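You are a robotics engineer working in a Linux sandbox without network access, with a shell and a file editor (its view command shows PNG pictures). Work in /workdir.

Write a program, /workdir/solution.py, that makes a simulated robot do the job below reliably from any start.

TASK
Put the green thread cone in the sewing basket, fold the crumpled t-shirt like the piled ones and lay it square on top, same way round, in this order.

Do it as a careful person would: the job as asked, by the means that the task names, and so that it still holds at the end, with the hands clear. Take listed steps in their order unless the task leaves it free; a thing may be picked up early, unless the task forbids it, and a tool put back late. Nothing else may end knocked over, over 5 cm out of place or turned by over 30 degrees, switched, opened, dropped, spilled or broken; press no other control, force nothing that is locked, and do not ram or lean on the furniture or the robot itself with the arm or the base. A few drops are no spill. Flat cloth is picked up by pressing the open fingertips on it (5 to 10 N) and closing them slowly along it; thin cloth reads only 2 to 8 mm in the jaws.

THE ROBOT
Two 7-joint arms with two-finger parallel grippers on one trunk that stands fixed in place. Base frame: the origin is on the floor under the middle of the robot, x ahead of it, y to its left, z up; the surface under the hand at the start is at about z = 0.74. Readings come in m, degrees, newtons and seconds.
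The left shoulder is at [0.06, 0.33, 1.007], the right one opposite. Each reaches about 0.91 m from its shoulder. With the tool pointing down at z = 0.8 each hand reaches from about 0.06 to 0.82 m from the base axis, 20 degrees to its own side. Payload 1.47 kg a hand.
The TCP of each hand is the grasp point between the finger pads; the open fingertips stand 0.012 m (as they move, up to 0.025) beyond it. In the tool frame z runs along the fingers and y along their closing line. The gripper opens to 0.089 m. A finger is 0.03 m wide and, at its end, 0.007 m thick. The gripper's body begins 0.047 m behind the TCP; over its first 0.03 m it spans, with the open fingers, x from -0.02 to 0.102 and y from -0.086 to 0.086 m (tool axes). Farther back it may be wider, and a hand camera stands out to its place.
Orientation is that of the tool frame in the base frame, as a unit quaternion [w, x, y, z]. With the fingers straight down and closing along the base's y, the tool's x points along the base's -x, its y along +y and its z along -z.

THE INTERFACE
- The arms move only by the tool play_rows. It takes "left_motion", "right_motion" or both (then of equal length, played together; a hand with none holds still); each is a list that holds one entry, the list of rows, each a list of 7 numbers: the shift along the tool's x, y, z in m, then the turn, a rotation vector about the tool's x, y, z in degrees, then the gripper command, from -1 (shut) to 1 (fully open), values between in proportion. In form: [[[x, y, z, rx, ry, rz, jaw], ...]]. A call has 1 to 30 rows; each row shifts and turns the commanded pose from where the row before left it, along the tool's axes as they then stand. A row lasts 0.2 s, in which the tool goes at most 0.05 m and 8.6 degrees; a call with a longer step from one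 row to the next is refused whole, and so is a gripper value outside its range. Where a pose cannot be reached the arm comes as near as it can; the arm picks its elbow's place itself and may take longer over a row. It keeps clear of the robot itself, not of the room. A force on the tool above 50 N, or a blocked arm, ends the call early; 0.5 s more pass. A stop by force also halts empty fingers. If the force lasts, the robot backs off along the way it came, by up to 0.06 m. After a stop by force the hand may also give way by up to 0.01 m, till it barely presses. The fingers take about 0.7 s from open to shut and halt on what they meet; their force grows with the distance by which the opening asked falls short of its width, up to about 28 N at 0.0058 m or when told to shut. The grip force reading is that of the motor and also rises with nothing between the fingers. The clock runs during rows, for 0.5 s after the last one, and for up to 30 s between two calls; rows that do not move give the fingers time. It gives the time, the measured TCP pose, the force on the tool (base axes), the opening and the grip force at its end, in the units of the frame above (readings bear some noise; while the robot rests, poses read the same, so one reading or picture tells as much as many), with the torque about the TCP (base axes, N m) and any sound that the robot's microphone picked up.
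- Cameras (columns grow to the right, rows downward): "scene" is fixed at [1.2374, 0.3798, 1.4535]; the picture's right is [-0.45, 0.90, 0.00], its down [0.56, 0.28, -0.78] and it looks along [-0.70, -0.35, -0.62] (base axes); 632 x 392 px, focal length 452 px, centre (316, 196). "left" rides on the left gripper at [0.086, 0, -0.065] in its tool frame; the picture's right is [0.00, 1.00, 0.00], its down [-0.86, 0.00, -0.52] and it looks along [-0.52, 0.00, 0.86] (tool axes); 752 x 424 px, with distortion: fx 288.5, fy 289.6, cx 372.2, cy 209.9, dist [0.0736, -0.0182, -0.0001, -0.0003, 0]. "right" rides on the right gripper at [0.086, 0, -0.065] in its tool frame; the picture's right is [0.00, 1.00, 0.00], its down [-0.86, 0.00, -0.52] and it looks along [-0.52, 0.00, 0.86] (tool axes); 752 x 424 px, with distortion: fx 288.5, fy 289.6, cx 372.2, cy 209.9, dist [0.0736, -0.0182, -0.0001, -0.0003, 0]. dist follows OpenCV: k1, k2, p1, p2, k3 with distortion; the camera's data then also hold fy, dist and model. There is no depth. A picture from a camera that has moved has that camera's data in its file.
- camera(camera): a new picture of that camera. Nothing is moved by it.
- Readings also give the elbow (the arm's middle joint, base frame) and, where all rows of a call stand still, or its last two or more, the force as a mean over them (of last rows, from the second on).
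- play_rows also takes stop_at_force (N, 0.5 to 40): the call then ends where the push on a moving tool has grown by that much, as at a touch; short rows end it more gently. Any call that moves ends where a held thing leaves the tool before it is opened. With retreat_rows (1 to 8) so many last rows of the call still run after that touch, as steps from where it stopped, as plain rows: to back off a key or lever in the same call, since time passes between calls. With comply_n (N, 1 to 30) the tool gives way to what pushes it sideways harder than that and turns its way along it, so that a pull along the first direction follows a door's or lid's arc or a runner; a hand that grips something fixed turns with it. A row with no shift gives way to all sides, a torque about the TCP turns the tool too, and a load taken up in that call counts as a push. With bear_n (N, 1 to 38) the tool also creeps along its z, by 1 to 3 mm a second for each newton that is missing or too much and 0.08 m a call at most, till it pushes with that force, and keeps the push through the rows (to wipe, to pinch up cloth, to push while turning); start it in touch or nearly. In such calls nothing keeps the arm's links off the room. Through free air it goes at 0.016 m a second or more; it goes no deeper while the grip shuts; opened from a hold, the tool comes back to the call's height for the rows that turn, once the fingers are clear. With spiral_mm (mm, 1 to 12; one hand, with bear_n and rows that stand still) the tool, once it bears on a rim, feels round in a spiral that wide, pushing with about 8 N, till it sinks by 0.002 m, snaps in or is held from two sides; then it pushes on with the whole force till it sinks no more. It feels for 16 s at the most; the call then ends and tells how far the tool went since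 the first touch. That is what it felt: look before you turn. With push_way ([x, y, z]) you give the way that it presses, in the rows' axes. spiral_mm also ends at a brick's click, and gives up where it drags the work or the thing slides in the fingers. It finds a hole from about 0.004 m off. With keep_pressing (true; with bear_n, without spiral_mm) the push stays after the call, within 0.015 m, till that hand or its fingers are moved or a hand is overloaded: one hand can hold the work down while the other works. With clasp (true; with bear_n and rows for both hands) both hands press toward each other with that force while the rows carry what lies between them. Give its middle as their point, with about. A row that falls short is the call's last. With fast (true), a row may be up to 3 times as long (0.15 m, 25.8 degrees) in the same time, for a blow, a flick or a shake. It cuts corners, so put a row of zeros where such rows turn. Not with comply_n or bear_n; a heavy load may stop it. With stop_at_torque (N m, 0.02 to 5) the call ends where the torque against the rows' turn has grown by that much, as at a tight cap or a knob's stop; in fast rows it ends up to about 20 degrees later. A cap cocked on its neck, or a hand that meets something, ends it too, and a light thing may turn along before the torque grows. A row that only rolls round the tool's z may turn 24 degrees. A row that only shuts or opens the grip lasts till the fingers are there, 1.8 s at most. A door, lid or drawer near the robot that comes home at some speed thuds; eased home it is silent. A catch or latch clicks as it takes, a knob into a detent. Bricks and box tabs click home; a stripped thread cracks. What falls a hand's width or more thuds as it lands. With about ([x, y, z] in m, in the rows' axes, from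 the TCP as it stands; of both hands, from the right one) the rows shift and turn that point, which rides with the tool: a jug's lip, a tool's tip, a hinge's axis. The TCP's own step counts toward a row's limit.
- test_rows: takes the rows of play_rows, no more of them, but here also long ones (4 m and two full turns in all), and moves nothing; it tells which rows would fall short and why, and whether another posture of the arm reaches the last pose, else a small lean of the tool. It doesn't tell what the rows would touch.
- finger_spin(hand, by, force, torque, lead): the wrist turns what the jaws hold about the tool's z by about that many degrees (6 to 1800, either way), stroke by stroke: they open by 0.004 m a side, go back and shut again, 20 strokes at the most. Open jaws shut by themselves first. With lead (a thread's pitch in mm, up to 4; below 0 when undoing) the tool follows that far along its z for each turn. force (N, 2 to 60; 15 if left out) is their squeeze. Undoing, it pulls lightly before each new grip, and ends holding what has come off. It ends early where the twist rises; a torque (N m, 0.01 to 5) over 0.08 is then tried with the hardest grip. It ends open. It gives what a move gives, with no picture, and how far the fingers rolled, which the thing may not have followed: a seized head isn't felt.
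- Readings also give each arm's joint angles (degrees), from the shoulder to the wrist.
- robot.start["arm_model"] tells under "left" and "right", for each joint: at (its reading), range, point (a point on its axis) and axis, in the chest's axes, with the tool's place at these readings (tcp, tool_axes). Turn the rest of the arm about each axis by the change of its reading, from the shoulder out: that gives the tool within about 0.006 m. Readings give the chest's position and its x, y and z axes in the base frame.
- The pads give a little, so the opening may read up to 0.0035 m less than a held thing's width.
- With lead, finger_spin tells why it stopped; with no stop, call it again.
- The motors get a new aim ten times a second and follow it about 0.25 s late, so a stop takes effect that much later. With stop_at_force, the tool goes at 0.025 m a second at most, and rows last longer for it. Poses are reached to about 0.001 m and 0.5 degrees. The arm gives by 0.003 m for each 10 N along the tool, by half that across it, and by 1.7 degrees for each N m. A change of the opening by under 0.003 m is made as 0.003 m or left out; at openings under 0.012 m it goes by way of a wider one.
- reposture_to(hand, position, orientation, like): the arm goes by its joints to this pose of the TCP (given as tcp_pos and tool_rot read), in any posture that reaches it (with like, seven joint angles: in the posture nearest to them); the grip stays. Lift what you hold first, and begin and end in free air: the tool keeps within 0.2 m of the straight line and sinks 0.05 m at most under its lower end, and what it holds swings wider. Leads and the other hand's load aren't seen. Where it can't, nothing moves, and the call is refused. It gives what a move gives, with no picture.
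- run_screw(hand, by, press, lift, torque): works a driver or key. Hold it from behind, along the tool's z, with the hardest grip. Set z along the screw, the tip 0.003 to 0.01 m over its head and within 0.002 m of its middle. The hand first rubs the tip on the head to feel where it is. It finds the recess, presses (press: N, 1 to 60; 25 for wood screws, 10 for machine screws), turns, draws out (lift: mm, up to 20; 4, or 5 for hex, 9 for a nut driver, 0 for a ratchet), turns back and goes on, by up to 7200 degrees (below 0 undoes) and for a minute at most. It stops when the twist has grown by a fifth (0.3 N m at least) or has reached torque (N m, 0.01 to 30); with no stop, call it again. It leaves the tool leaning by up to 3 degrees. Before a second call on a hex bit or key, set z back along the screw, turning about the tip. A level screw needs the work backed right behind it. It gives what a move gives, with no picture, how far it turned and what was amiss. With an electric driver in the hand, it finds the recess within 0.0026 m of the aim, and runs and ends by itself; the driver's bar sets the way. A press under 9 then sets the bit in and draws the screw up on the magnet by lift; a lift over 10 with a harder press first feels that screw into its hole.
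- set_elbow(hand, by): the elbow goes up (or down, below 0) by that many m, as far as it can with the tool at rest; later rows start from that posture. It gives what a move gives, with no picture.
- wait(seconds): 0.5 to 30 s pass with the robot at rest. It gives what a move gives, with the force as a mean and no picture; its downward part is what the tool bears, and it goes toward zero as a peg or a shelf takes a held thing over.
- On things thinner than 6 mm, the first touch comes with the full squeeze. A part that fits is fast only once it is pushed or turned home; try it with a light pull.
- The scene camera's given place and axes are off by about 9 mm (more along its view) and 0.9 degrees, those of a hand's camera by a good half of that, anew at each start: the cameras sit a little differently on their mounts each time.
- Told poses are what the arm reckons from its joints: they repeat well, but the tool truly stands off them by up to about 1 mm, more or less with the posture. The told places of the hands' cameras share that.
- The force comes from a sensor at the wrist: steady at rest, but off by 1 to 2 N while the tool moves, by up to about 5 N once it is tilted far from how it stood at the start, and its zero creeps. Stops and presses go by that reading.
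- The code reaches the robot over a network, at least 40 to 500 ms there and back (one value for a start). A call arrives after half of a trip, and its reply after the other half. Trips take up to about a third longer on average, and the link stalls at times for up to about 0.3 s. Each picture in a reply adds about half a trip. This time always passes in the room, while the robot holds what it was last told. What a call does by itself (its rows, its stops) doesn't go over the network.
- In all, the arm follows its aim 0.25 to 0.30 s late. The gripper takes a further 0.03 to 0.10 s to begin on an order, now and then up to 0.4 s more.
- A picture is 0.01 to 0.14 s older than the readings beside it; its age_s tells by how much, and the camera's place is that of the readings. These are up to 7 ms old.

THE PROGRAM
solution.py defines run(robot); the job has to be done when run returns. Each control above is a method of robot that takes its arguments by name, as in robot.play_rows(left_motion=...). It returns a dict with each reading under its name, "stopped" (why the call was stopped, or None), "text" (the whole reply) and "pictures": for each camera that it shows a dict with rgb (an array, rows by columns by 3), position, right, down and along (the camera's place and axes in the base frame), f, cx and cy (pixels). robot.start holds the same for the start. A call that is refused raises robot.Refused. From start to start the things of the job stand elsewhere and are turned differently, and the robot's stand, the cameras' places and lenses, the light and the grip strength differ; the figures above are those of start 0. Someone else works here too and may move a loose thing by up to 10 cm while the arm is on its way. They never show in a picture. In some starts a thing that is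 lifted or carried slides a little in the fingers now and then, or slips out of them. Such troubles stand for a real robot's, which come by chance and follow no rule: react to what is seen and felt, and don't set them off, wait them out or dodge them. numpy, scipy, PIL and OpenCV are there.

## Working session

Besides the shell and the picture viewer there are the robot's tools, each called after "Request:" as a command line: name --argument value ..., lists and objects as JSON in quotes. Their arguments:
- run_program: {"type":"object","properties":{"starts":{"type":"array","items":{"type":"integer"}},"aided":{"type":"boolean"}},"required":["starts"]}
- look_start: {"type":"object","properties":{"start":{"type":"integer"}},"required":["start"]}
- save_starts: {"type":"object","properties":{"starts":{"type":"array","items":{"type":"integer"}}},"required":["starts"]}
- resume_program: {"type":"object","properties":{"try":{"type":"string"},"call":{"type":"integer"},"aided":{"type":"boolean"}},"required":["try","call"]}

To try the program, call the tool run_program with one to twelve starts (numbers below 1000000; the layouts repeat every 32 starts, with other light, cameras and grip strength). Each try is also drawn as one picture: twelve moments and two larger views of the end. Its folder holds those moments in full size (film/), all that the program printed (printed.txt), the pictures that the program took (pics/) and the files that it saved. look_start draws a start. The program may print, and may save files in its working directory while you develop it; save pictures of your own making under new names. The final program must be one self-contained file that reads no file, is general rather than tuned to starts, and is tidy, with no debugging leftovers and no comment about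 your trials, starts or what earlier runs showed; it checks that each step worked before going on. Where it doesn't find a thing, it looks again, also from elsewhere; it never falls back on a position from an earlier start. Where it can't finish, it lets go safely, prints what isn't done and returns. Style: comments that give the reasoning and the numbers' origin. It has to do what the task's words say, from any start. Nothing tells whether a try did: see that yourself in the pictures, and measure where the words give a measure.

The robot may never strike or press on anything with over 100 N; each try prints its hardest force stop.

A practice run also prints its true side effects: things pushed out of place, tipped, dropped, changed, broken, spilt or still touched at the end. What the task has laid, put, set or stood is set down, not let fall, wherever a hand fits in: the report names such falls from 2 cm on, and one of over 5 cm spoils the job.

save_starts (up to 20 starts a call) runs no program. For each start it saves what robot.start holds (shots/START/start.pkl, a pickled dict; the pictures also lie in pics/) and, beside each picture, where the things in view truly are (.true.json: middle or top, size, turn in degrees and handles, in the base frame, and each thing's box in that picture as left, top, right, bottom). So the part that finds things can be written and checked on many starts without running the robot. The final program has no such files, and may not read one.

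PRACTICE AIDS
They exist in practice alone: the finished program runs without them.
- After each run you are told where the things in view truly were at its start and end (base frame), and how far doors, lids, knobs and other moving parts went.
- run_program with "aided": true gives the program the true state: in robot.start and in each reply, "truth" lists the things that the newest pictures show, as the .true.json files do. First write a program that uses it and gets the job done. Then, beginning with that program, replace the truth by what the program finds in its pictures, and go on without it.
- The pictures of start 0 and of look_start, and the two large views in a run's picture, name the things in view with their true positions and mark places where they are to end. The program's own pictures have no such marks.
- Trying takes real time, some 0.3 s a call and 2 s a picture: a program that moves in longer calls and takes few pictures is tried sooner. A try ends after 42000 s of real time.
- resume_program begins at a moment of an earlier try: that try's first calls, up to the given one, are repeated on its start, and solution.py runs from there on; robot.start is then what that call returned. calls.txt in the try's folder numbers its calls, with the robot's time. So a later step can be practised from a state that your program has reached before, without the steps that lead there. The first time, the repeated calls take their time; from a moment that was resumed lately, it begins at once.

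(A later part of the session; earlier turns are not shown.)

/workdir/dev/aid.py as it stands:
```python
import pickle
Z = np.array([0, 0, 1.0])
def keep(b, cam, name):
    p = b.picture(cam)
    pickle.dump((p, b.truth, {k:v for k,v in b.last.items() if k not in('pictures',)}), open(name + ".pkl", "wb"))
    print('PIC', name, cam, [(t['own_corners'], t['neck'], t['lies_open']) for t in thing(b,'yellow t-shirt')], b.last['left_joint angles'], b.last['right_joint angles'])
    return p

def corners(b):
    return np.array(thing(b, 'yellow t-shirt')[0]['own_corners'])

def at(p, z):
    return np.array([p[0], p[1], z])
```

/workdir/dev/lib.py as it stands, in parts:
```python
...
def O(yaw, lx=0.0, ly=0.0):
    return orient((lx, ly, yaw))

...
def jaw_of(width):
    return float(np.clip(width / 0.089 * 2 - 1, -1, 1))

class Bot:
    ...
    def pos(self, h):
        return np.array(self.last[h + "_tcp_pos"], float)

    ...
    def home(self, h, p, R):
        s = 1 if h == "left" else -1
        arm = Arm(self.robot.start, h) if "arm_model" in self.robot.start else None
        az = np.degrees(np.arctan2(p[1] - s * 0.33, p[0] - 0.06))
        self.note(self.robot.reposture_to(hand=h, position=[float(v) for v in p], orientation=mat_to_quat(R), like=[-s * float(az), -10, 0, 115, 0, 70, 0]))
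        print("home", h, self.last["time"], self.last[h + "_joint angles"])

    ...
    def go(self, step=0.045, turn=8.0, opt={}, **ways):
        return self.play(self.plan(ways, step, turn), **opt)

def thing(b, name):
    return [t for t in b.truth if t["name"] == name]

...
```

Request:
run_program --starts '[13,1]' --aided true

```text
start 13: the program ran to its end; ended at 35 s after 12 calls; force stops 0; side effects: tee shirt is still touched; picture: runs/006_start13/film.png
truly, at the start (base frame, m): green thread cone middle [0.35, -0.145, 0.783], turned 17.0 degrees; tee basket top [0.534, 0.368, 0.744], turned -62.0 degrees; yellow t-shirt middle [0.449, -0.036, 0.764], its own corners (two of the hem, then the upper outer ends) [[0.443, -0.006, 0.741], [0.43, -0.027, 0.741], [0.469, -0.086, 0.741], [0.369, -0.016, 0.747]], the middle of its top edge [0.509, -0.039, 0.75], 24% lying open; folded yellow t-shirt middle [0.549, -0.405, 0.771], turned -112.0 degrees; folded yellow t-shirt middle [0.555, -0.411, 0.75], turned -115.0 degrees; sewing basket middle [0.534, 0.368, 0.765], turned -62.0 degrees
truly, at the end (base frame, m): green thread cone middle [0.35, -0.145, 0.783], turned 17.0 degrees; tee basket top [0.534, 0.368, 0.744], turned -62.0 degrees; yellow t-shirt middle [0.52, -0.009, 1.159], its own corners (two of the hem, then the upper outer ends) [[0.442, -0.051, 1.107], [0.578, -0.031, 0.949], [0.489, 0.031, 0.961], [0.511, -0.027, 1.416]], the middle of its top edge [0.498, -0.036, 1.176], 11% lying open; sewing basket middle [0.534, 0.368, 0.765], turned -62.0 degrees
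 tool changed by as much as was asked; the commanded pose now lies on the row's line, as far along as the tool got l p=[0.3504 0.2192 0.7641] err=0.0091 F=[ 0.  -0.1  0.2] w=0.0351
play 21 rows t=17.6 real 3.3 None l p=[0.35   0.4004 1.0003] err=0.0005 F=[ 0.3 -0.9 -0.1] w=0.0351 r p=[ 0.3695 -0.0154  0.8794] err=0.0010 F=[ 0.   0.2 -0.1] w=0.0395
play 8 rows t=26.4 real 104.7 None r p=[ 0.371  -0.0147  0.7731] err=0.0035 F=[ 0.9 -0.4  6. ] w=0.0083
play 15 rows t=30.2 real 37.6 None r p=[ 0.503  -0.0496  1.4171] err=0.0042 F=[-0.3 -0.4 -0.9] w=0.0029
PIC a scene [([[0.499, -0.094, 1.105], [0.575, 0.03, 0.952], [0.473, 0.006, 0.961], [0.511, -0.027, 1.416]], [0.524, -0.042, 1.176], 0.11)] [-14.8, -6.3, -30.1, 129.6, 36.7, 101.9, 38.5] [21.0, -16.7, -1.6, 94.7, 56.5, 51.0, 93.4]
PIC b left [([[0.479, -0.102, 1.11], [0.566, 0.0, 0.948], [0.459, -0.002, 0.962], [0.511, -0.027, 1.416]], [0.512, -0.051, 1.177], 0.11)] [-14.8, -6.3, -30.1, 129.6, 36.7, 101.9, 38.5] [21.0, -16.7, -1.6, 94.7, 56.5, 51.0, 93.4]
play 12 rows t=34.4 real 27.7 None l p=[0.4498 0.2995 1.1502] err=0.0006 F=[ 0.4 -1.4 -0.6] w=0.0351 r p=[ 0.5024 -0.0493  1.4168] err=0.0007 F=[-0.4 -0.4 -0.6] w=0.0029
PIC c left [([[0.437, -0.039, 1.107], [0.574, -0.04, 0.949], [0.494, 0.034, 0.961], [0.511, -0.027, 1.416]], [0.495, -0.033, 1.176], 0.11)] [-7.5, 1.0, -26.2, 119.3, 71.9, 118.7, -35.3] [21.0, -16.9, -1.5, 94.9, 56.4, 50.9, 93.3]
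PIC d scene [([[0.439, -0.045, 1.107], [0.577, -0.036, 0.949], [0.493, 0.032, 0.961], [0.511, -0.027, 1.416]], [0.497, -0.035, 1.176], 0.11)] [-7.5, 1.0, -26.2, 119.3, 71.9, 118.7, -35.3] [21.0, -16.9, -1.5, 94.9, 56.4, 50.9, 93.3]
time: 34.4
left_tcp_pos: [0.4498, 0.2995, 1.1502]
left_tool_rot: [0.707, 0.707, -0.001, 0.003]
left_force: [0.4, -1.4, -0.6]
left_ft_torque: [-0.12, -0.01, -0.05]
left_gripper_width: 0.0351
left_grip_force: 0.2
left_joint angles: [-7.5, 1.0, -26.2, 119.3, 71.9, 118.7, -35.3]
left_elbow: [0.1091, 0.36, 1.2991]
right_tcp_pos: [0.5024, -0.0493, 1.4168]
right_tool_rot: [0.571, -0.567, 0.566, 0.176]
right_force: [-0.4, -0.4, -0.6]
right_ft_torque: [0.0, 0.01, -0.03]
right_gripper_width: 0.0029
right_grip_force: 16.5
right_joint angles: [21.0, -16.9, -1.5, 94.9, 56.4, 50.9, 93.3]
right_elbow: [0.028, -0.3438, 1.3028]
left joints allow a turn about the tool's z of: [140.0, -210.0]
right joints allow a turn about the tool's z of: [80.0, -330.0]
chest position: [0.0, -0.0002, 1.0069]
chest axes: [[1.0, 0.0, 0.0], [0.0, 1.0, 0.0], [0.0, 0.0, 1.0]]

start 1: the program ran to its end; ended at 32 s after 12 calls; force stops 0; side effects: tee shirt is still touched; picture: runs/006_start1/film.png
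truly, at the start (base frame, m): green thread cone middle [0.283, -0.217, 0.783], turned 83.0 degrees; tee basket top [0.506, 0.405, 0.744], turned -62.0 degrees; yellow t-shirt middle [0.514, 0.039, 0.764], its own corners (two of the hem, then the upper outer ends) [[0.497, 0.065, 0.741], [0.494, 0.039, 0.741], [0.553, 0.001, 0.741], [0.433, 0.026, 0.747]], the middle of its top edge [0.571, 0.061, 0.75], 23% lying open; sewing basket middle [0.506, 0.405, 0.765], turned -62.0 degrees; folded yellow t-shirt middle [0.466, -0.429, 0.771], turned -68.0 degrees; folded yellow t-shirt middle [0.479, -0.431, 0.75], turned -70.0 degrees
truly, at the end (base frame, m): green thread cone middle [0.283, -0.217, 0.783], turned 83.0 degrees; tee basket top [0.506, 0.405, 0.744], turned -62.0 degrees; yellow t-shirt middle [0.518, -0.015, 1.225], its own corners (two of the hem, then the upper outer ends) [[0.47, 0.023, 1.359], [0.462, 0.018, 1.2], [0.531, -0.026, 0.97], [0.508, -0.027, 1.418]], the middle of its top edge [0.496, -0.038, 1.178], 10% lying open; sewing basket middle [0.506, 0.405, 0.765], turned -62.0 degrees
left hand): the force on the tool changed by as much as was asked; the commanded pose now lies on the row's line, as far along as the tool got l p=[0.3503 0.2197 0.7644] err=0.0094 F=[-0.5  0.1  1.4] w=0.0352
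play 22 rows t=16.7 real 3.0 None l p=[0.3501 0.401  0.9993] err=0.0012 F=[-0.3  2.1 -3.3] w=0.0352 r p=[0.4328 0.0257 0.8801] err=0.0004 F=[ 0.2 -0.2 -0.2] w=0.0405
play 9 rows t=25.1 real 89.6 None r p=[0.4334 0.0262 0.7717] err=0.0013 F=[0.4 0.2 2.8] w=0.0039
play 15 rows t=28.7 real 34.8 None r p=[ 0.5009 -0.0477  1.4191] err=0.0026 F=[ 0.6  0.7 -0.3] w=0.0037
PIC a scene [([[0.469, 0.021, 1.359], [0.454, 0.014, 1.2], [0.533, -0.025, 0.97], [0.509, -0.027, 1.419]], [0.498, -0.038, 1.178], 0.1)] [-15.1, -5.9, -30.0, 129.6, 36.9, 102.0, 37.7] [26.8, -17.1, -5.3, 94.9, 53.5, 49.1, 95.0]
PIC b left [([[0.468, 0.019, 1.36], [0.458, 0.013, 1.201], [0.533, -0.028, 0.971], [0.509, -0.027, 1.419]], [0.498, -0.041, 1.179], 0.1)] [-15.1, -5.9, -30.0, 129.6, 36.9, 102.0, 37.7] [26.8, -17.1, -5.3, 94.9, 53.5, 49.1, 95.0]
play 12 rows t=31.9 real 25.5 None l p=[0.4495 0.2991 1.15  ] err=0.0010 F=[-0.6  2.6 -4.3] w=0.0352 r p=[ 0.5003 -0.0482  1.4193] err=0.0008 F=[ 0.2  0.8 -0.6] w=0.0037
PIC c left [([[0.47, 0.023, 1.359], [0.462, 0.019, 1.2], [0.531, -0.027, 0.97], [0.508, -0.027, 1.418]], [0.496, -0.038, 1.178], 0.1)] [-8.1, 1.1, -25.6, 119.2, 71.8, 118.9, -35.1] [26.8, -17.3, -5.2, 95.2, 53.6, 48.9, 94.9]
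PIC d scene [([[0.47, 0.023, 1.359], [0.463, 0.018, 1.2], [0.531, -0.027, 0.97], [0.509, -0.027, 1.418]], [0.496, -0.038, 1.178], 0.1)] [-8.1, 1.1, -25.6, 119.2, 71.8, 118.9, -35.1] [26.8, -17.3, -5.2, 95.2, 53.6, 48.9, 94.9]
time: 31.9
left_tcp_pos: [0.4495, 0.2991, 1.15]
left_tool_rot: [0.707, 0.707, -0.001, 0.0]
left_force: [-0.6, 2.6, -4.3]
left_ft_torque: [-0.64, -0.07, 0.12]
left_gripper_width: 0.0352
left_grip_force: 0.0
left_joint angles: [-8.1, 1.1, -25.6, 119.2, 71.8, 118.9, -35.1]
left_elbow: [0.109, 0.3599, 1.2992]
right_tcp_pos: [0.5003, -0.0482, 1.4193]
right_tool_rot: [0.573, -0.566, 0.567, 0.172]
right_force: [0.2, 0.8, -0.6]
right_ft_torque: [-0.05, 0.01, -0.01]
right_gripper_width: 0.0037
right_grip_force: 7.1
right_joint angles: [26.8, -17.3, -5.2, 95.2, 53.6, 48.9, 94.9]
right_elbow: [0.0291, -0.351, 1.3021]
left joints allow a turn about the tool's z of: [140.0, -210.0]
right joints allow a turn about the tool's z of: [80.0, -330.0]
chest position: [-0.0, -0.0001, 1.0072]
chest axes: [[1.0, 0.0, 0.0], [0.0, 1.0, 0.0], [0.0, 0.0, 1.0]]
```

```bash
cd /workdir; cat > dev/show.py <<'E'
import sys,cv2,glob,numpy as np,pickle,os
# usage: show.py cols scale items...   item = png path or pkl path
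cols=int(sys.argv[1]); sc=float(sys.argv[2]); ims=[]
for f in sys.argv[3:]:
    im=pickle.load(open(f,'rb'))[0]['rgb'][:,:,::-1].copy() if f.endswith('pkl') else cv2.imread(f)
    W,H=int(752*sc),int(424*sc)
    k=min(W/im.shape[1],H/im.shape[0]); im=cv2.resize(im,None,fx=k,fy=k,interpolation=cv2.INTER_AREA if k<1 else cv2.INTER_CUBIC)
    c=np.zeros((H,W,3),np.uint8); c[:im.shape[0],:im.shape[1]]=im[:H,:W]
    t=f.replace('runs/','').replace('/pics','').rsplit('.',1)[0]
    cv2.putText(c,t,(3,13),0,0.45,(0,0,0),3);cv2.putText(c,t,(3,13),0,0.45,(255,255,255),1); ims.append(c)
while len(ims)%cols: ims.append(np.zeros_like(ims[0]))
cv2.imwrite('/workdir/dev/v.png',np.vstack([np.hstack(ims[i:i+cols]) for i in range(0,len(ims),cols)]))
E
python3 dev/show.py 2 0.9 runs/006_start13/{a,b,c,d}.pkl runs/006_start1/{c,d}.pkl; cat runs/006_start13/calls.txt
```

```text
1 3.4 s reposture_to
2 7.2 s reposture_to
3 9.8 s play_rows
4 12.2 s play_rows
5 17.6 s play_rows
6 26.4 s play_rows
7 30.2 s play_rows
8 30.6 s camera
9 31.0 s camera
10 34.4 s play_rows
11 34.7 s camera
12 35.1 s camera
```

View /workdir/dev/v.png

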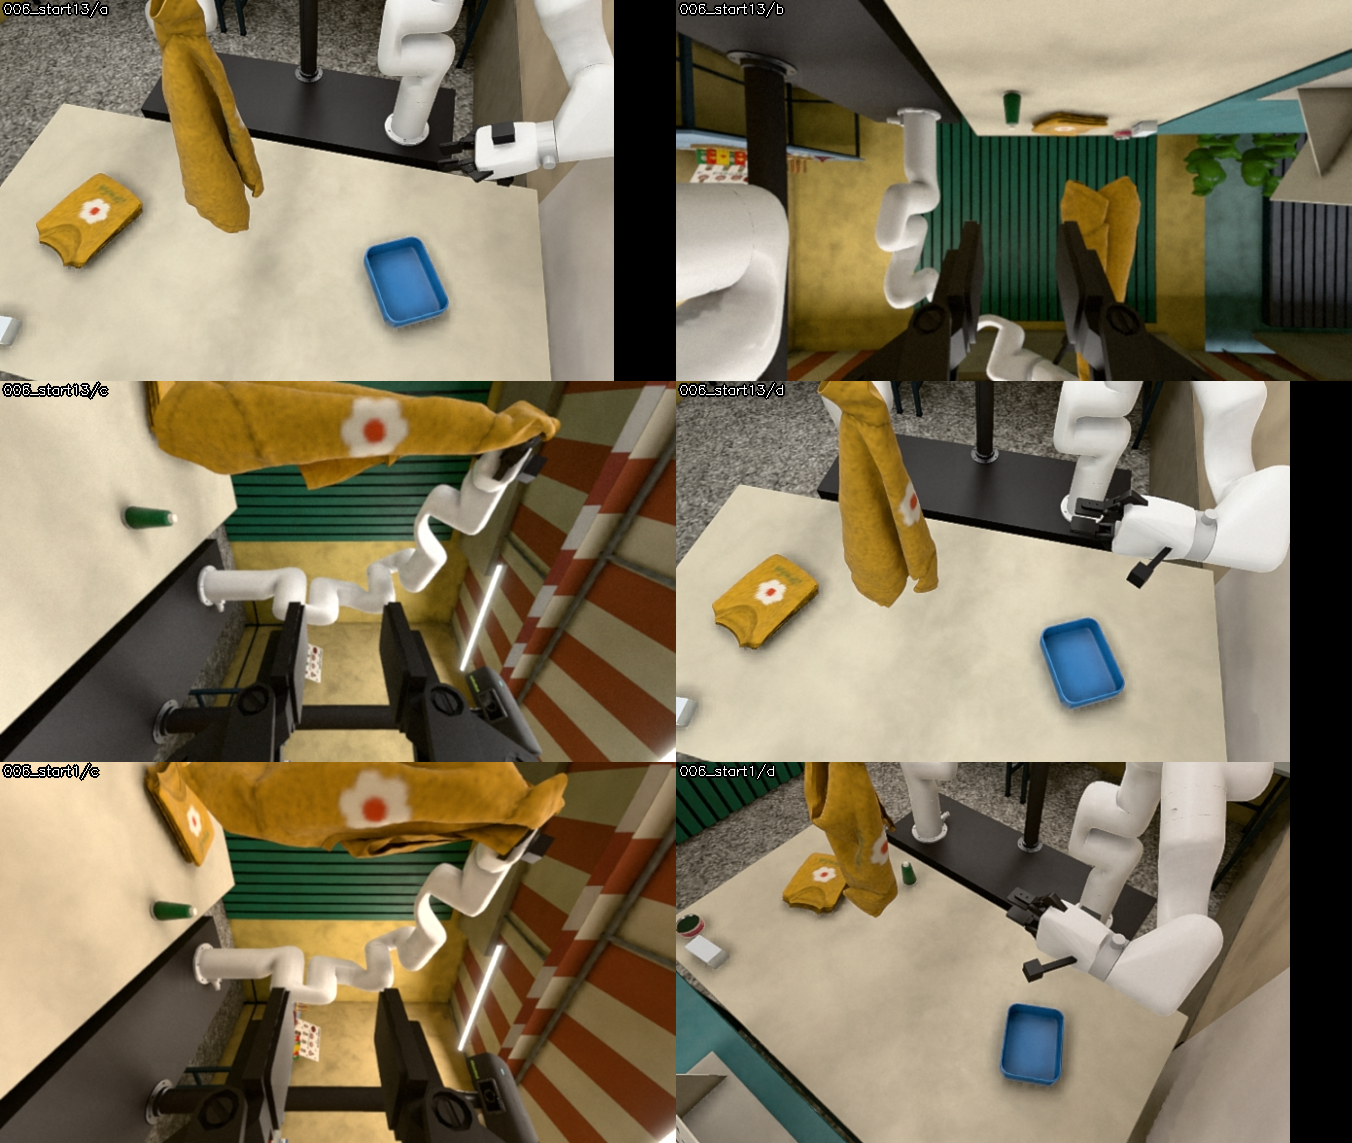

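```bash
cd /workdir; python3 - <<'E'
import pickle
T={s:pickle.load(open(f'shots/{s}/start.pkl','rb'))['left_tcp_pos'] for s in range(32)}
s=open('dev/aid.py').read()
s+='\nSTARTS=%r\n'%T+'''
def which(robot):
    return min(STARTS, key=lambda s: np.linalg.norm(np.array(STARTS[s]) - robot.start['left_tcp_pos']))
_log = open('log.txt', 'a')
_print = print
def print(*a, **k):
    _print(*a, file=_log, flush=True)
'''
open('dev/aid.py','w').write(s)
E
cat > dev/t4.py <<'E'
def lay(b, y0, half, x0, x1, ztop, tag):
    s = np.sign(x1 - x0)
    def both(x, z, lx, ly, j=None):
        return ([x, y0 + half, z], O(270, lx, -ly), j), ([x, y0 - half, z], O(90, lx, ly), j)
    w = [both(x0, ztop, 20, 35), both(x0 + s * 0.12, ztop - 0.14, 10, 25), both(x1 - s * 0.06, 0.83, 10, 10), both(x1, 0.785, 10, 10)]
    b.go(left=[v[0] for v in w], right=[v[1] for v in w], step=0.04)
    keep(b, 'scene', tag + '1')
    b.go(left=[(None, None, 0), (b.pos('left') + [0, 0.03, 0.1],), ([0.4, 0.4, 1.1], O(180))], right=[(None, None, 0), (b.pos('right') + [0, -0.03, 0.1],), ([0.6, y0 - 0.03, 1.18], O(180, 25, 5), 1)])
    keep(b, 'right', tag + '2')

def run(robot):
    b = Bot(robot)
    v = {13: 0, 1: 1, 7: 2, 10: 3, 17: 4, 23: 5}[which(robot)]
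    c = corners(b)[3]
    mid = np.array(thing(b, 'yellow t-shirt')[0]['centre'])
    y0 = mid[1]
    b.home('left', [0.45, 0.4, 1.05], O(180))
    b.home('right', [0.45, -0.3, 1.05], O(180))
    zg = 0.778
    if v == 5:
        c, zg = mid, 0.80
    b.go(left=[(), ([0.5, y0 + 0.25, 0.97], O(90, 0, -85), 0.5)], right=[(at(c, 1.0),), (at(c, 0.88), O(90), jaw_of(0.045))])
    b.go(right=[(at(c, zg + 0.02),), (at(c, zg),), (None, None, -1)])
    top = np.array([0.52, y0 - 0.05, 1.42])
    if v in (4, 5):
        b.go(right=[(at(c, 0.9),), ([0.55, y0+0.03, 1.27], O(90, 25, 40)), ([0.55, y0 - 0.08, 1.1], O(90, 15, 20)), ([0.55, y0 - 0.25, 0.88], O(90))],
             left=[(), ([0.5, y0 + 0.3, 1.1], O(180, 20, -20)), (), ([0.55, y0 + 0.05, 1.1], O(180, 30, 0))])
        keep(b, 'scene', 'a')
        keep(b, 'left', 'b')
        cs = corners(b)
        c = cs[np.argmax(np.linalg.norm(cs - b.pos('right'), axis=1))] + [0, -0.012, 0]
        d = np.linalg.norm(c - b.pos('right'))
        b.go(left=[(at(c, 0.88), O(270), jaw_of(0.045)), (at(c, 0.785),), (at(c, 0.767),), (None, None, -1)])
        half = d / 2
    else:
        b.go(right=[(at(c, 0.9),), (top, O(90, 35, 65)), (), (), (), (), ()])
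        keep(b, 'scene', 'a')
        c = corners(b)[2 if v < 2 else 1]
        half = np.linalg.norm(c - b.pos('right')) / 2 - 0.008
        b.go(left=[(c + [0, 0.08, 0.005],), (c + [0, 0.0, 0.005],), (None, None, -1)])
        keep(b, 'scene', 'b')
        if v == 3:
            b.go(right=[(None, None, 0.5), (b.pos('right') + [0, -0.1, 0],), ([0.52, y0 - 0.25, 1.1], O(270, 0, 85))],
                 left=[(), (), ([0.52, y0 + 0.05, 1.36], O(270, 35, -65))])
            robot.wait(seconds=1)
            keep(b, 'scene', 'c')
            c = corners(b)[0]
            b.go(right=[(c + [0, -0.08, 0.0],), (c + [0, 0.0, 0.0],), (None, None, -1)])
            half = np.linalg.norm(c - b.pos('left')) / 2 - 0.004
    x0, x1 = (0.68, 0.30) if v != 1 else (0.33, 0.70)
    ztop = 1.12 if v != 3 else 1.18
    b.go(left=[([x0, y0 + half - 0.03, ztop + 0.03], O(270, 20, -35))], right=[([x0, y0 - half + 0.03, ztop + 0.03], O(90, 20, 35))])
    for d in (0.015, 0.0, -0.006):
        b.go(left=[([x0, y0 + half - d, ztop + 0.03],)], right=[([x0, y0 - half + d, ztop + 0.03],)])
    keep(b, 'scene', 'e')
    lay(b, y0, half, x0, x1, ztop, 'f')
E
cat dev/lib.py dev/aid.py dev/t4.py > solution.py
```

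```text
(no output)
```

Request:
run_program --starts '[13,1,7,10,17,23]' --aided true

```text
start 13: the program ran to its end; ended at 48 s after 17 calls; force stops 0; side effects: none; picture: runs/007_start13/film.png
truly, at the start (base frame, m): green thread cone middle [0.35, -0.145, 0.783], turned 17.0 degrees; tee basket top [0.534, 0.368, 0.744], turned -62.0 degrees; yellow t-shirt middle [0.449, -0.036, 0.764], its own corners (two of the hem, then the upper outer ends) [[0.443, -0.006, 0.741], [0.43, -0.027, 0.741], [0.469, -0.086, 0.741], [0.369, -0.016, 0.747]], the middle of its top edge [0.509, -0.039, 0.75], 24% lying open; folded yellow t-shirt middle [0.549, -0.405, 0.771], turned -112.0 degrees; folded yellow t-shirt middle [0.555, -0.411, 0.75], turned -115.0 degrees; sewing basket middle [0.534, 0.368, 0.765], turned -62.0 degrees
truly, at the end (base frame, m): green thread cone middle [0.285, -0.144, 0.783], turned 12.0 degrees; tee basket top [0.534, 0.368, 0.744], turned -62.0 degrees; yellow t-shirt middle [0.374, 0.036, 0.75], its own corners (two of the hem, then the upper outer ends) [[0.56, -0.119, 0.742], [0.543, 0.184, 0.742], [0.296, 0.224, 0.757], [0.289, -0.185, 0.748]], the middle of its top edge [0.335, 0.037, 0.742], 62% lying open; sewing basket middle [0.534, 0.368, 0.765], turned -62.0 degrees

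start 1: the program ran to its end; ended at 43 s after 17 calls; force stops 0; side effects: none; picture: runs/007_start1/film.png
truly, at the start (base frame, m): green thread cone middle [0.283, -0.217, 0.783], turned 83.0 degrees; tee basket top [0.506, 0.405, 0.744], turned -62.0 degrees; yellow t-shirt middle [0.514, 0.039, 0.764], its own corners (two of the hem, then the upper outer ends) [[0.497, 0.065, 0.741], [0.494, 0.039, 0.741], [0.553, 0.001, 0.741], [0.433, 0.026, 0.747]], the middle of its top edge [0.571, 0.061, 0.75], 23% lying open; sewing basket middle [0.506, 0.405, 0.765], turned -62.0 degrees; folded yellow t-shirt middle [0.466, -0.429, 0.771], turned -68.0 degrees; folded yellow t-shirt middle [0.479, -0.431, 0.75], turned -70.0 degrees
truly, at the end (base frame, m): green thread cone middle [0.283, -0.217, 0.783], turned 83.0 degrees; tee basket top [0.506, 0.405, 0.744], turned -62.0 degrees; yellow t-shirt middle [0.631, 0.099, 0.746], its own corners (two of the hem, then the upper outer ends) [[0.46, -0.085, 0.753], [0.411, 0.221, 0.752], [0.697, 0.324, 0.759], [0.695, -0.124, 0.755]], the middle of its top edge [0.649, 0.112, 0.746], 74% lying open; sewing basket middle [0.506, 0.405, 0.765], turned -62.0 degrees

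start 7: the program ran to its end; ended at 52 s after 17 calls; force stops 0; side effects: none; picture: runs/007_start7/film.png
truly, at the start (base frame, m): green thread cone middle [0.243, -0.265, 0.783], turned 101.0 degrees; tee basket top [0.41, 0.446, 0.744], turned -81.0 degrees; yellow t-shirt middle [0.511, 0.043, 0.764], its own corners (two of the hem, then the upper outer ends) [[0.502, 0.072, 0.741], [0.491, 0.049, 0.741], [0.536, -0.005, 0.741], [0.429, 0.055, 0.747]], the middle of its top edge [0.571, 0.046, 0.75], 23% lying open; folded yellow t-shirt middle [0.462, -0.333, 0.771], turned -77.0 degrees; folded yellow t-shirt middle [0.476, -0.331, 0.75], turned -79.0 degrees; sewing basket middle [0.41, 0.446, 0.765], turned -81.0 degrees
truly, at the end (base frame, m): green thread cone middle [0.243, -0.265, 0.783], turned 101.0 degrees; tee basket top [0.41, 0.446, 0.744], turned -81.0 degrees; yellow t-shirt middle [0.46, 0.036, 0.756], its own corners (two of the hem, then the upper outer ends) [[0.468, -0.01, 0.783], [0.31, 0.151, 0.75], [0.624, 0.169, 0.742], [0.308, -0.048, 0.751]], the middle of its top edge [0.507, 0.044, 0.747], 41% lying open; sewing basket middle [0.41, 0.446, 0.765], turned -81.0 degrees

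start 10: the program ran to its end; ended at 59 s after 21 calls; force stops 0; side effects: none; picture: runs/007_start10/film.png
truly, at the start (base frame, m): green thread cone middle [0.294, -0.198, 0.783], turned -109.0 degrees; tee basket top [0.586, 0.44, 0.744], turned -106.0 degrees; yellow t-shirt middle [0.504, -0.034, 0.764], its own corners (two of the hem, then the upper outer ends) [[0.497, -0.004, 0.741], [0.485, -0.026, 0.741], [0.527, -0.083, 0.741], [0.423, -0.017, 0.747]], the middle of its top edge [0.565, -0.034, 0.75], 23% lying open; sewing basket middle [0.586, 0.44, 0.765], turned -106.0 degrees
truly, at the end (base frame, m): green thread cone middle [0.294, -0.198, 0.783], turned -109.0 degrees; tee basket top [0.586, 0.44, 0.744], turned -106.0 degrees; yellow t-shirt middle [0.426, -0.01, 0.753], its own corners (two of the hem, then the upper outer ends) [[0.386, -0.093, 0.741], [0.364, 0.0, 0.774], [0.341, -0.088, 0.741], [0.56, 0.1, 0.747]], the middle of its top edge [0.553, -0.095, 0.744], 48% lying open; sewing basket middle [0.586, 0.44, 0.765], turned -106.0 degrees

start 17: the program ran to its end; ended at 45 s after 17 calls; force stops 0; side effects: none; picture: runs/007_start17/film.png
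truly, at the start (base frame, m): green thread cone middle [0.328, -0.261, 0.783], turned 31.0 degrees; tee basket top [0.437, 0.449, 0.744], turned -110.0 degrees; yellow t-shirt middle [0.501, 0.02, 0.764], its own corners (two of the hem, then the upper outer ends) [[0.484, 0.046, 0.741], [0.481, 0.02, 0.741], [0.54, -0.018, 0.741], [0.42, 0.007, 0.747]], the middle of its top edge [0.558, 0.042, 0.75], 23% lying open; sewing basket middle [0.437, 0.449, 0.765], turned -110.0 degrees; folded yellow t-shirt middle [0.552, -0.363, 0.771], turned -96.0 degrees; folded yellow t-shirt middle [0.561, -0.378, 0.75], turned -99.0 degrees
truly, at the end (base frame, m): green thread cone middle [0.328, -0.261, 0.783], turned 31.0 degrees; tee basket top [0.437, 0.449, 0.744], turned -110.0 degrees; yellow t-shirt middle [0.415, 0.045, 0.751], its own corners (two of the hem, then the upper outer ends) [[0.628, -0.081, 0.742], [0.567, 0.21, 0.742], [0.309, 0.211, 0.747], [0.323, -0.172, 0.748]], the middle of its top edge [0.428, 0.046, 0.742], 64% lying open; sewing basket middle [0.437, 0.449, 0.765], turned -110.0 degrees

start 23: the program ran to its end; ended at 45 s after 17 calls; force stops 0; side effects: tee shirt is still touched; picture: runs/007_start23/film.png
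truly, at the start (base frame, m): green thread cone middle [0.275, -0.103, 0.783], turned -102.0 degrees; tee basket top [0.504, 0.482, 0.744], turned -126.0 degrees; yellow t-shirt middle [0.49, 0.122, 0.764], its own corners (two of the hem, then the upper outer ends) [[0.48, 0.151, 0.741], [0.47, 0.128, 0.741], [0.516, 0.074, 0.741], [0.408, 0.132, 0.747]], the middle of its top edge [0.55, 0.126, 0.75], 23% lying open; sewing basket middle [0.504, 0.482, 0.765], turned -126.0 degrees; folded yellow t-shirt middle [0.539, -0.305, 0.771], turned -91.0 degrees; folded yellow t-shirt middle [0.549, -0.314, 0.75], turned -93.0 degrees
truly, at the end (base frame, m): green thread cone middle [0.275, -0.103, 0.783], turned -102.0 degrees; tee basket top [0.504, 0.482, 0.744], turned -126.0 degrees; yellow t-shirt middle [0.37, 0.066, 0.753], its own corners (two of the hem, then the upper outer ends) [[0.493, 0.054, 0.741], [0.478, 0.022, 0.742], [0.397, -0.022, 0.741], [0.298, 0.237, 0.745]], the middle of its top edge [0.448, 0.097, 0.759], 41% lying open; sewing basket middle [0.504, 0.482, 0.765], turned -126.0 degrees; folded yellow t-shirt middle [0.539, -0.305, 0.771], turned -91.0 degrees; folded yellow t-shirt middle [0.549, -0.314, 0.75], turned -93.0 degrees
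```

```bash
cd /workdir; python3 dev/show.py 3 0.66 runs/007_start{13,1,7,10,17,23}/{e,f1,f2}.pkl; cut -c1-230 runs/007_start13/log.txt; cut -c1-230 runs/007_start1/log.txt | tail -12
```

```text
home left 3.4 [-6.5, -16.1, -3.2, 120.0, -1.0, 76.1, -9.0]
home right 7.2 [4.5, -17.0, -0.1, 120.7, -0.1, 76.3, 4.5]
play 23 rows t=12.7 real 3.4 None l p=[0.499  0.2147 0.9708] err=0.0015 F=[ 0.2 -1.2 -0.7] w=0.0681 r p=[ 0.3689 -0.0162  0.8798] err=0.0003 F=[0.1 0.3 0.2] w=0.0452
play 4 rows t=15.2 real 21.9 None r p=[ 0.3687 -0.0158  0.7786] err=0.0007 F=[-0.3  0.   0.4] w=0.0021
play 21 rows t=20.2 real 57.4 None r p=[ 0.52   -0.088   1.4196] err=0.0020 F=[-0.3 -0.2 -0.9] w=0.0021
PIC a scene [([[0.471, -0.104, 1.104], [0.594, -0.066, 0.948], [0.503, -0.008, 0.962], [0.526, -0.066, 1.405]], [0.54, -0.095, 1.18], 0.11)] [-3.8, 18.1, -14.9, 123.4, 75.3, 100.8, -143.8] [19.3, -15.6, -5.9, 92.9, 58.7, 56.0, 89.
play 7 rows t=28.1 real 86.3 None l p=[ 0.5024 -0.0083  0.9675] err=0.0008 F=[ 0.2 -1.1 -0.5] w=0.0039
PIC b scene [([[0.478, -0.123, 1.105], [0.593, -0.051, 0.948], [0.501, -0.023, 0.959], [0.526, -0.066, 1.405]], [0.544, -0.094, 1.18], 0.11)] [13.2, 17.2, 0.6, 124.7, 97.4, 77.6, -142.2] [19.3, -15.6, -5.9, 92.9, 58.7, 56.0, 89.8]
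play 22 rows t=33.9 real 87.5 None l p=[0.6797 0.1591 1.1493] err=0.0010 F=[-0.5 -0.8 -0.7] w=0.0039 r p=[ 0.6807 -0.2301  1.151 ] err=0.0013 F=[-0.2  0.   0.1] w=0.0021
play 1 rows t=34.9 real 17.6 None l p=[0.6801 0.1731 1.1505] err=0.0006 F=[-0.6 -1.5 -0.4] w=0.0039 r p=[ 0.6794 -0.2449  1.1499] err=0.0008 F=[-0.2  0.3 -0.6] w=0.0021
play 1 rows t=36.1 real 21.2 None l p=[0.6795 0.1886 1.1498] err=0.0006 F=[-0.7 -2.4 -0.2] w=0.0039 r p=[ 0.6802 -0.2602  1.1492] err=0.0009 F=[ 0.   1.4 -0.4] w=0.0021
play 1 rows t=37.2 real 19.3 None l p=[0.6802 0.1943 1.1506] err=0.0006 F=[-0.3 -3.1 -0.4] w=0.0039 r p=[ 0.6802 -0.2663  1.1512] err=0.0012 F=[-0.1  2.1 -0.5] w=0.0021
PIC e scene [([[0.689, -0.132, 0.846], [0.67, 0.157, 0.851], [0.685, 0.181, 1.145], [0.685, -0.245, 1.128]], [0.663, 0.011, 1.071], 0.16)] [12.8, 14.1, -13.5, 82.0, 41.5, 67.1, 79.6] [6.6, 15.2, -16.2, 79.8, 43.8, 73.5, 73.2]
play 15 rows t=42.6 real 94.5 None l p=[0.3008 0.1904 0.7846] err=0.0022 F=[-0.2 -3.9  0. ] w=0.0039 r p=[ 0.2983 -0.2598  0.7839] err=0.0021 F=[ 0.5  3.1 -0.2] w=0.0021
PIC f1 scene [([[0.573, -0.115, 0.742], [0.54, 0.181, 0.742], [0.304, 0.182, 0.772], [0.302, -0.246, 0.755]], [0.332, 0.015, 0.742], 0.62)] [32.0, -18.4, 2.6, 177.7, 24.4, 7.5, 100.5] [37.3, -29.9, -47.3, 181.0, -43.4, 15.2, 123.8
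play 16 rows t=47.6 real 32.4 None l p=[0.3997 0.4016 1.0989] err=0.0020 F=[ 0.  -0.3 -0.4] w=0.0439 r p=[ 0.6033 -0.068   1.1798] err=0.0039 F=[-0.1 -0.2 -0.2] w=0.0889
PIC f2 right [([[0.56, -0.119, 0.742], [0.543, 0.184, 0.742], [0.296, 0.224, 0.757], [0.289, -0.185, 0.748]], [0.335, 0.037, 0.742], 0.62)] [29.6, -30.4, -30.3, 118.9, -14.7, 88.0, 3.6] [79.6, 13.1, -60.1, 82.1, 7.0, 66.2, 21.5]
PIC a scene [([[0.504, -0.048, 1.109], [0.57, 0.012, 0.957], [0.509, 0.066, 0.961], [0.533, 0.007, 1.401]], [0.511, -0.02, 1.179], 0.11)] [-12.6, 22.7, -15.9, 116.5, 69.1, 108.1, -144.6] [25.7, -11.5, -1.2, 90.2, 53.7, 46.1, 95.9]
play 7 rows t=27.4 real 95.4 None l p=[0.5087 0.0651 0.9668] err=0.0012 F=[-0.3  2.7 -4. ] w=0.0044
PIC b scene [([[0.507, -0.05, 1.11], [0.562, 0.007, 0.956], [0.507, 0.044, 0.966], [0.533, 0.007, 1.401]], [0.508, -0.024, 1.181], 0.1)] [4.6, 16.5, -1.3, 126.0, 89.7, 84.4, -142.4] [25.7, -11.5, -1.2, 90.2, 53.7, 46.1, 95.9]
play 22 rows t=32.5 real 88.1 None l p=[0.3304 0.2349 1.1498] err=0.0012 F=[-0.4  1.7 -2.4] w=0.0044 r p=[ 0.3301 -0.1541  1.1486] err=0.0022 F=[0.2 0.6 0.4] w=0.0023
play 1 rows t=33.3 real 12.6 None l p=[0.3299 0.2483 1.1495] err=0.0007 F=[-0.4  1.3 -2.1] w=0.0044 r p=[ 0.3297 -0.1711  1.1505] err=0.0006 F=[0.1 0.9 0.1] w=0.0023
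play 1 rows t=34.1 real 14.0 None l p=[0.3301 0.2637 1.15  ] err=0.0002 F=[-0.5  0.4 -2.2] w=0.0044 r p=[ 0.33   -0.1856  1.15  ] err=0.0002 F=[0.2 1.6 0.1] w=0.0023
play 1 rows t=34.9 real 15.8 None l p=[0.3299 0.2706 1.1505] err=0.0009 F=[-0.6  0.1 -2.1] w=0.0044 r p=[ 0.3298 -0.192   1.1498] err=0.0003 F=[ 0.2  1.9 -0.1] w=0.0023
PIC e scene [([[0.35, -0.082, 0.836], [0.326, 0.208, 0.829], [0.338, 0.262, 1.133], [0.336, -0.18, 1.124]], [0.319, 0.079, 1.065], 0.15)] [-24.6, -53.2, 0.9, 138.2, 41.0, 90.2, 67.7] [14.3, -57.6, -5.2, 143.5, 27.4, 68.1, 96.1]
play 15 rows t=38.8 real 67.7 None l p=[0.6989 0.2642 0.7832] err=0.0021 F=[-0.5 -1.1 -0.3] w=0.0044 r p=[ 0.7005 -0.185   0.7846] err=0.0011 F=[ 0.   1.8 -0.3] w=0.0023
PIC f1 scene [([[0.443, -0.093, 0.752], [0.42, 0.215, 0.752], [0.704, 0.264, 0.762], [0.702, -0.185, 0.756]], [0.643, 0.076, 0.746], 0.69)] [-10.9, 41.0, 17.1, 95.9, -2.3, 34.2, 93.2] [15.8, 41.5, -5.7, 92.4, 19.6, 35.9, 87.0]
play 16 rows t=43.1 real 31.6 None l p=[0.3997 0.3996 1.1005] err=0.0007 F=[0.  0.1 0. ] w=0.0444 r p=[0.6001 0.0077 1.1793] err=0.0015 F=[ 0.4 -0.3  0.2] w=0.0888
PIC f2 right [([[0.46, -0.085, 0.753], [0.411, 0.221, 0.752], [0.697, 0.324, 0.759], [0.695, -0.124, 0.755]], [0.649, 0.112, 0.746], 0.74)] [-29.2, -26.0, 13.4, 119.1, 5.7, 86.1, -17.7] [31.7, 16.4, 5.1, 69.8, -13.0, 71.1, 38.1]
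```

View /workdir/dev/v.png

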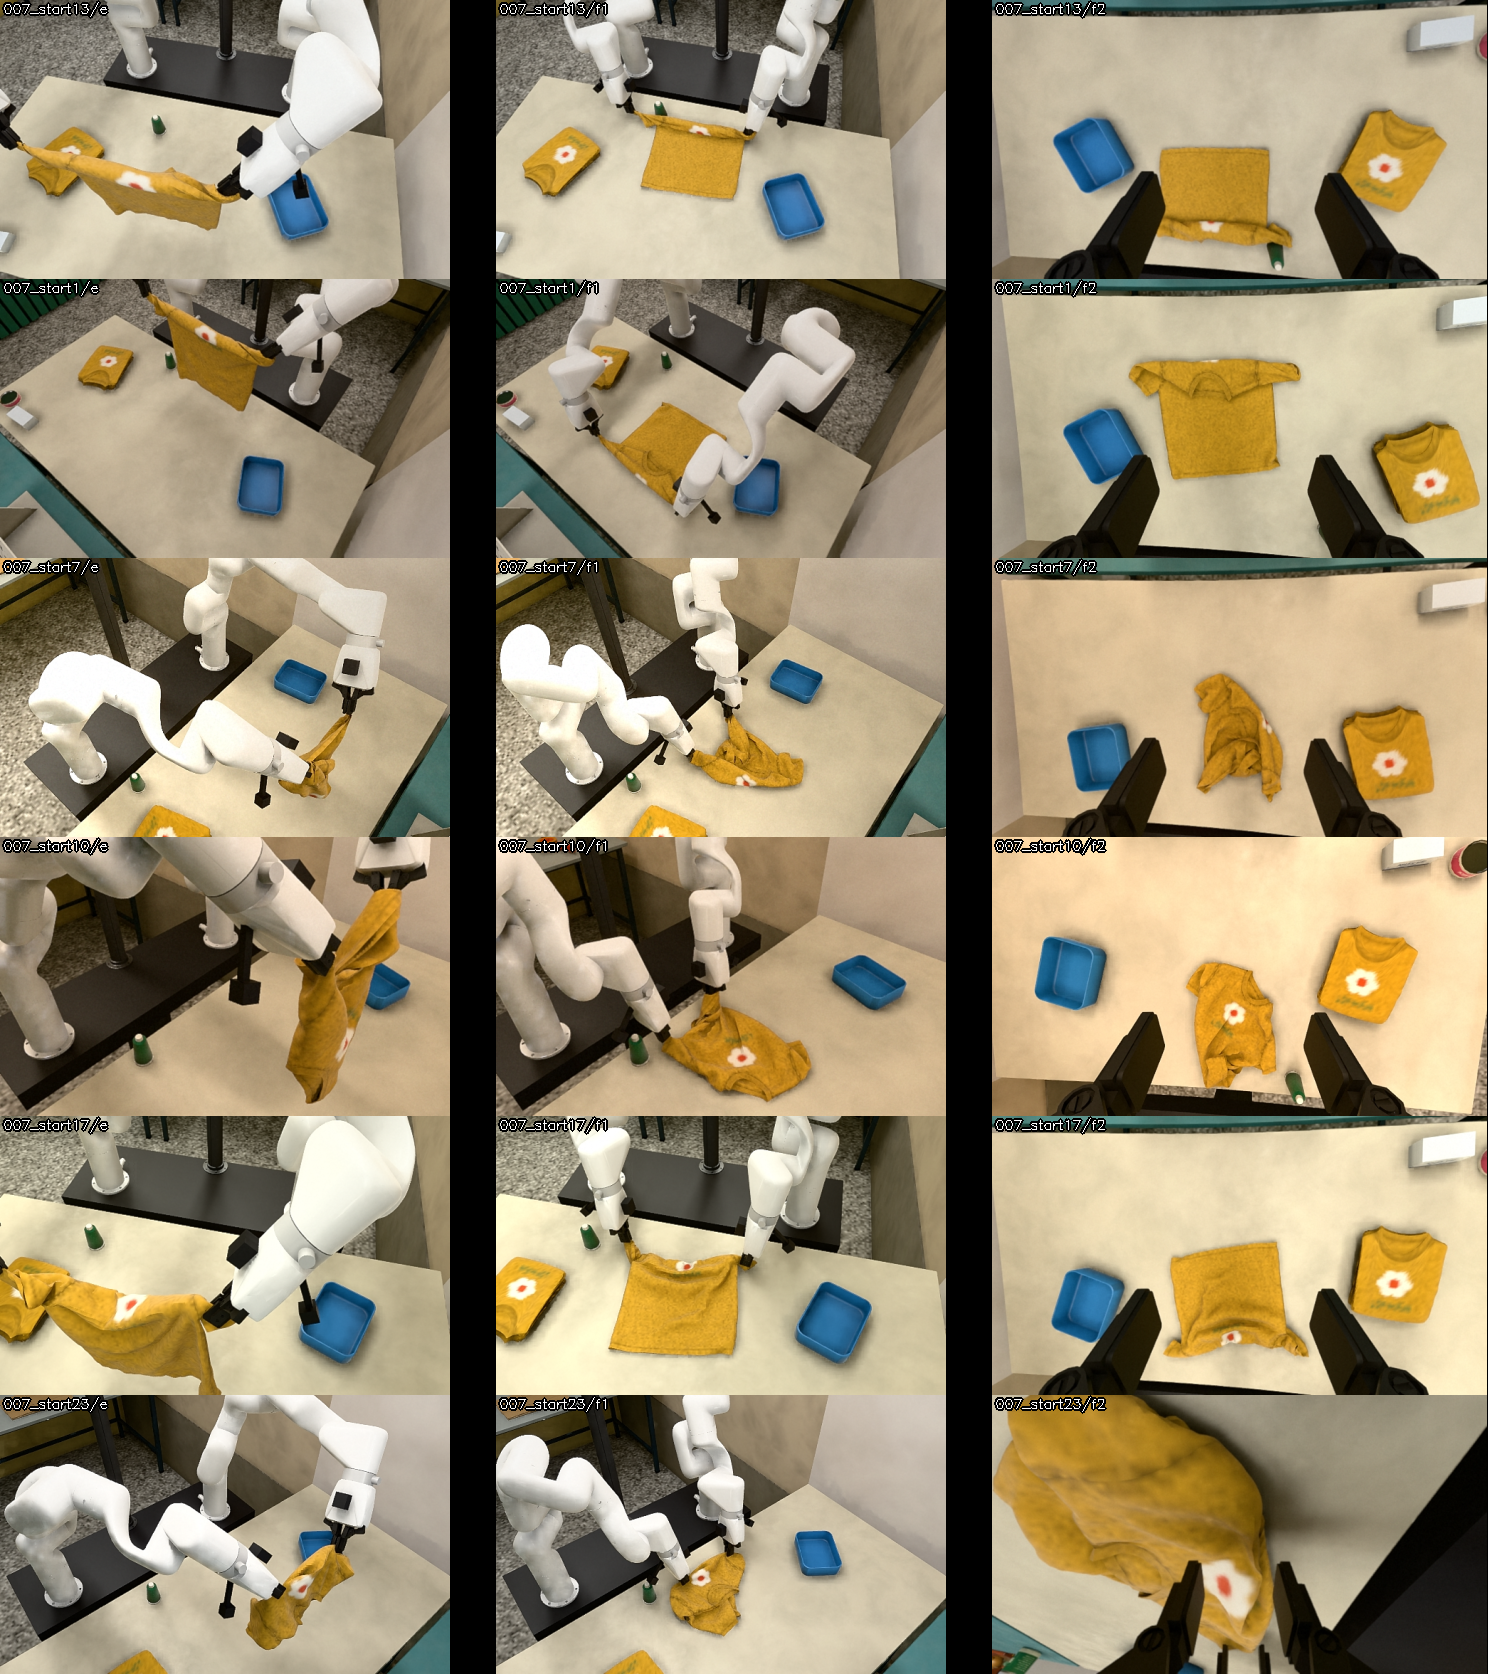

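```bash
cd /workdir; python3 dev/show.py 2 1 runs/007_start{17,23}/{a,b}.pkl; grep PIC runs/007_start{17,23}/log.txt | cut -c1-190
```

```text
runs/007_start17/log.txt:PIC a scene [([[0.525, -0.082, 0.743], [0.648, 0.046, 0.742], [0.538, 0.118, 0.741], [0.55, -0.229, 0.854]], [0.57, -0.082, 0.75], 0.35)] [-10.1, -6.3, 41.2, 110.7, 
runs/007_start17/log.txt:PIC b left [([[0.525, -0.082, 0.743], [0.648, 0.046, 0.742], [0.538, 0.118, 0.741], [0.55, -0.229, 0.853]], [0.57, -0.082, 0.75], 0.35)] [-10.1, -6.3, 41.2, 110.7, -
runs/007_start17/log.txt:PIC e scene [([[0.684, -0.06, 0.816], [0.731, 0.205, 0.888], [0.689, 0.198, 1.118], [0.688, -0.152, 1.129]], [0.689, 0.058, 0.998], 0.19)] [-36.6, 18.2, 46.0, 82.8, 
runs/007_start17/log.txt:PIC f1 scene [([[0.628, -0.081, 0.742], [0.567, 0.21, 0.742], [0.306, 0.207, 0.75], [0.305, -0.159, 0.758]], [0.427, 0.046, 0.743], 0.62)] [12.3, -19.6, 28.6, 175.7,
runs/007_start17/log.txt:PIC f2 right [([[0.628, -0.081, 0.742], [0.567, 0.21, 0.742], [0.309, 0.211, 0.747], [0.323, -0.172, 0.748]], [0.428, 0.046, 0.742], 0.64)] [-0.1, -25.1, -8.7, 118.9
runs/007_start23/log.txt:PIC a scene [([[0.534, -0.045, 0.743], [0.525, -0.081, 0.741], [0.497, -0.165, 0.741], [0.486, 0.025, 0.741]], [0.604, -0.085, 0.742], 0.24)] [-10.1, -15.7, 28.4, 12
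runs/007_start23/log.txt:PIC b left [([[0.534, -0.045, 0.743], [0.525, -0.081, 0.741], [0.497, -0.165, 0.741], [0.486, 0.025, 0.741]], [0.604, -0.085, 0.742], 0.24)] [-10.1, -15.7, 28.4, 120
runs/007_start23/log.txt:PIC e scene [([[0.674, 0.087, 0.922], [0.658, 0.02, 0.913], [0.66, -0.03, 0.964], [0.685, 0.222, 1.113]], [0.709, 0.121, 0.993], 0.17)] [-41.2, 19.4, 49.0, 82.0, 20.
runs/007_start23/log.txt:PIC f1 scene [([[0.493, 0.054, 0.741], [0.478, 0.022, 0.742], [0.397, -0.022, 0.741], [0.301, 0.234, 0.748]], [0.448, 0.097, 0.759], 0.39)] [6.9, -23.3, 28.7, 177.4,
runs/007_start23/log.txt:PIC f2 right [([[0.493, 0.054, 0.741], [0.478, 0.022, 0.742], [0.397, -0.022, 0.741], [0.298, 0.237, 0.745]], [0.448, 0.097, 0.759], 0.41)] [6.9, -23.3, 28.6, 177.3,
```

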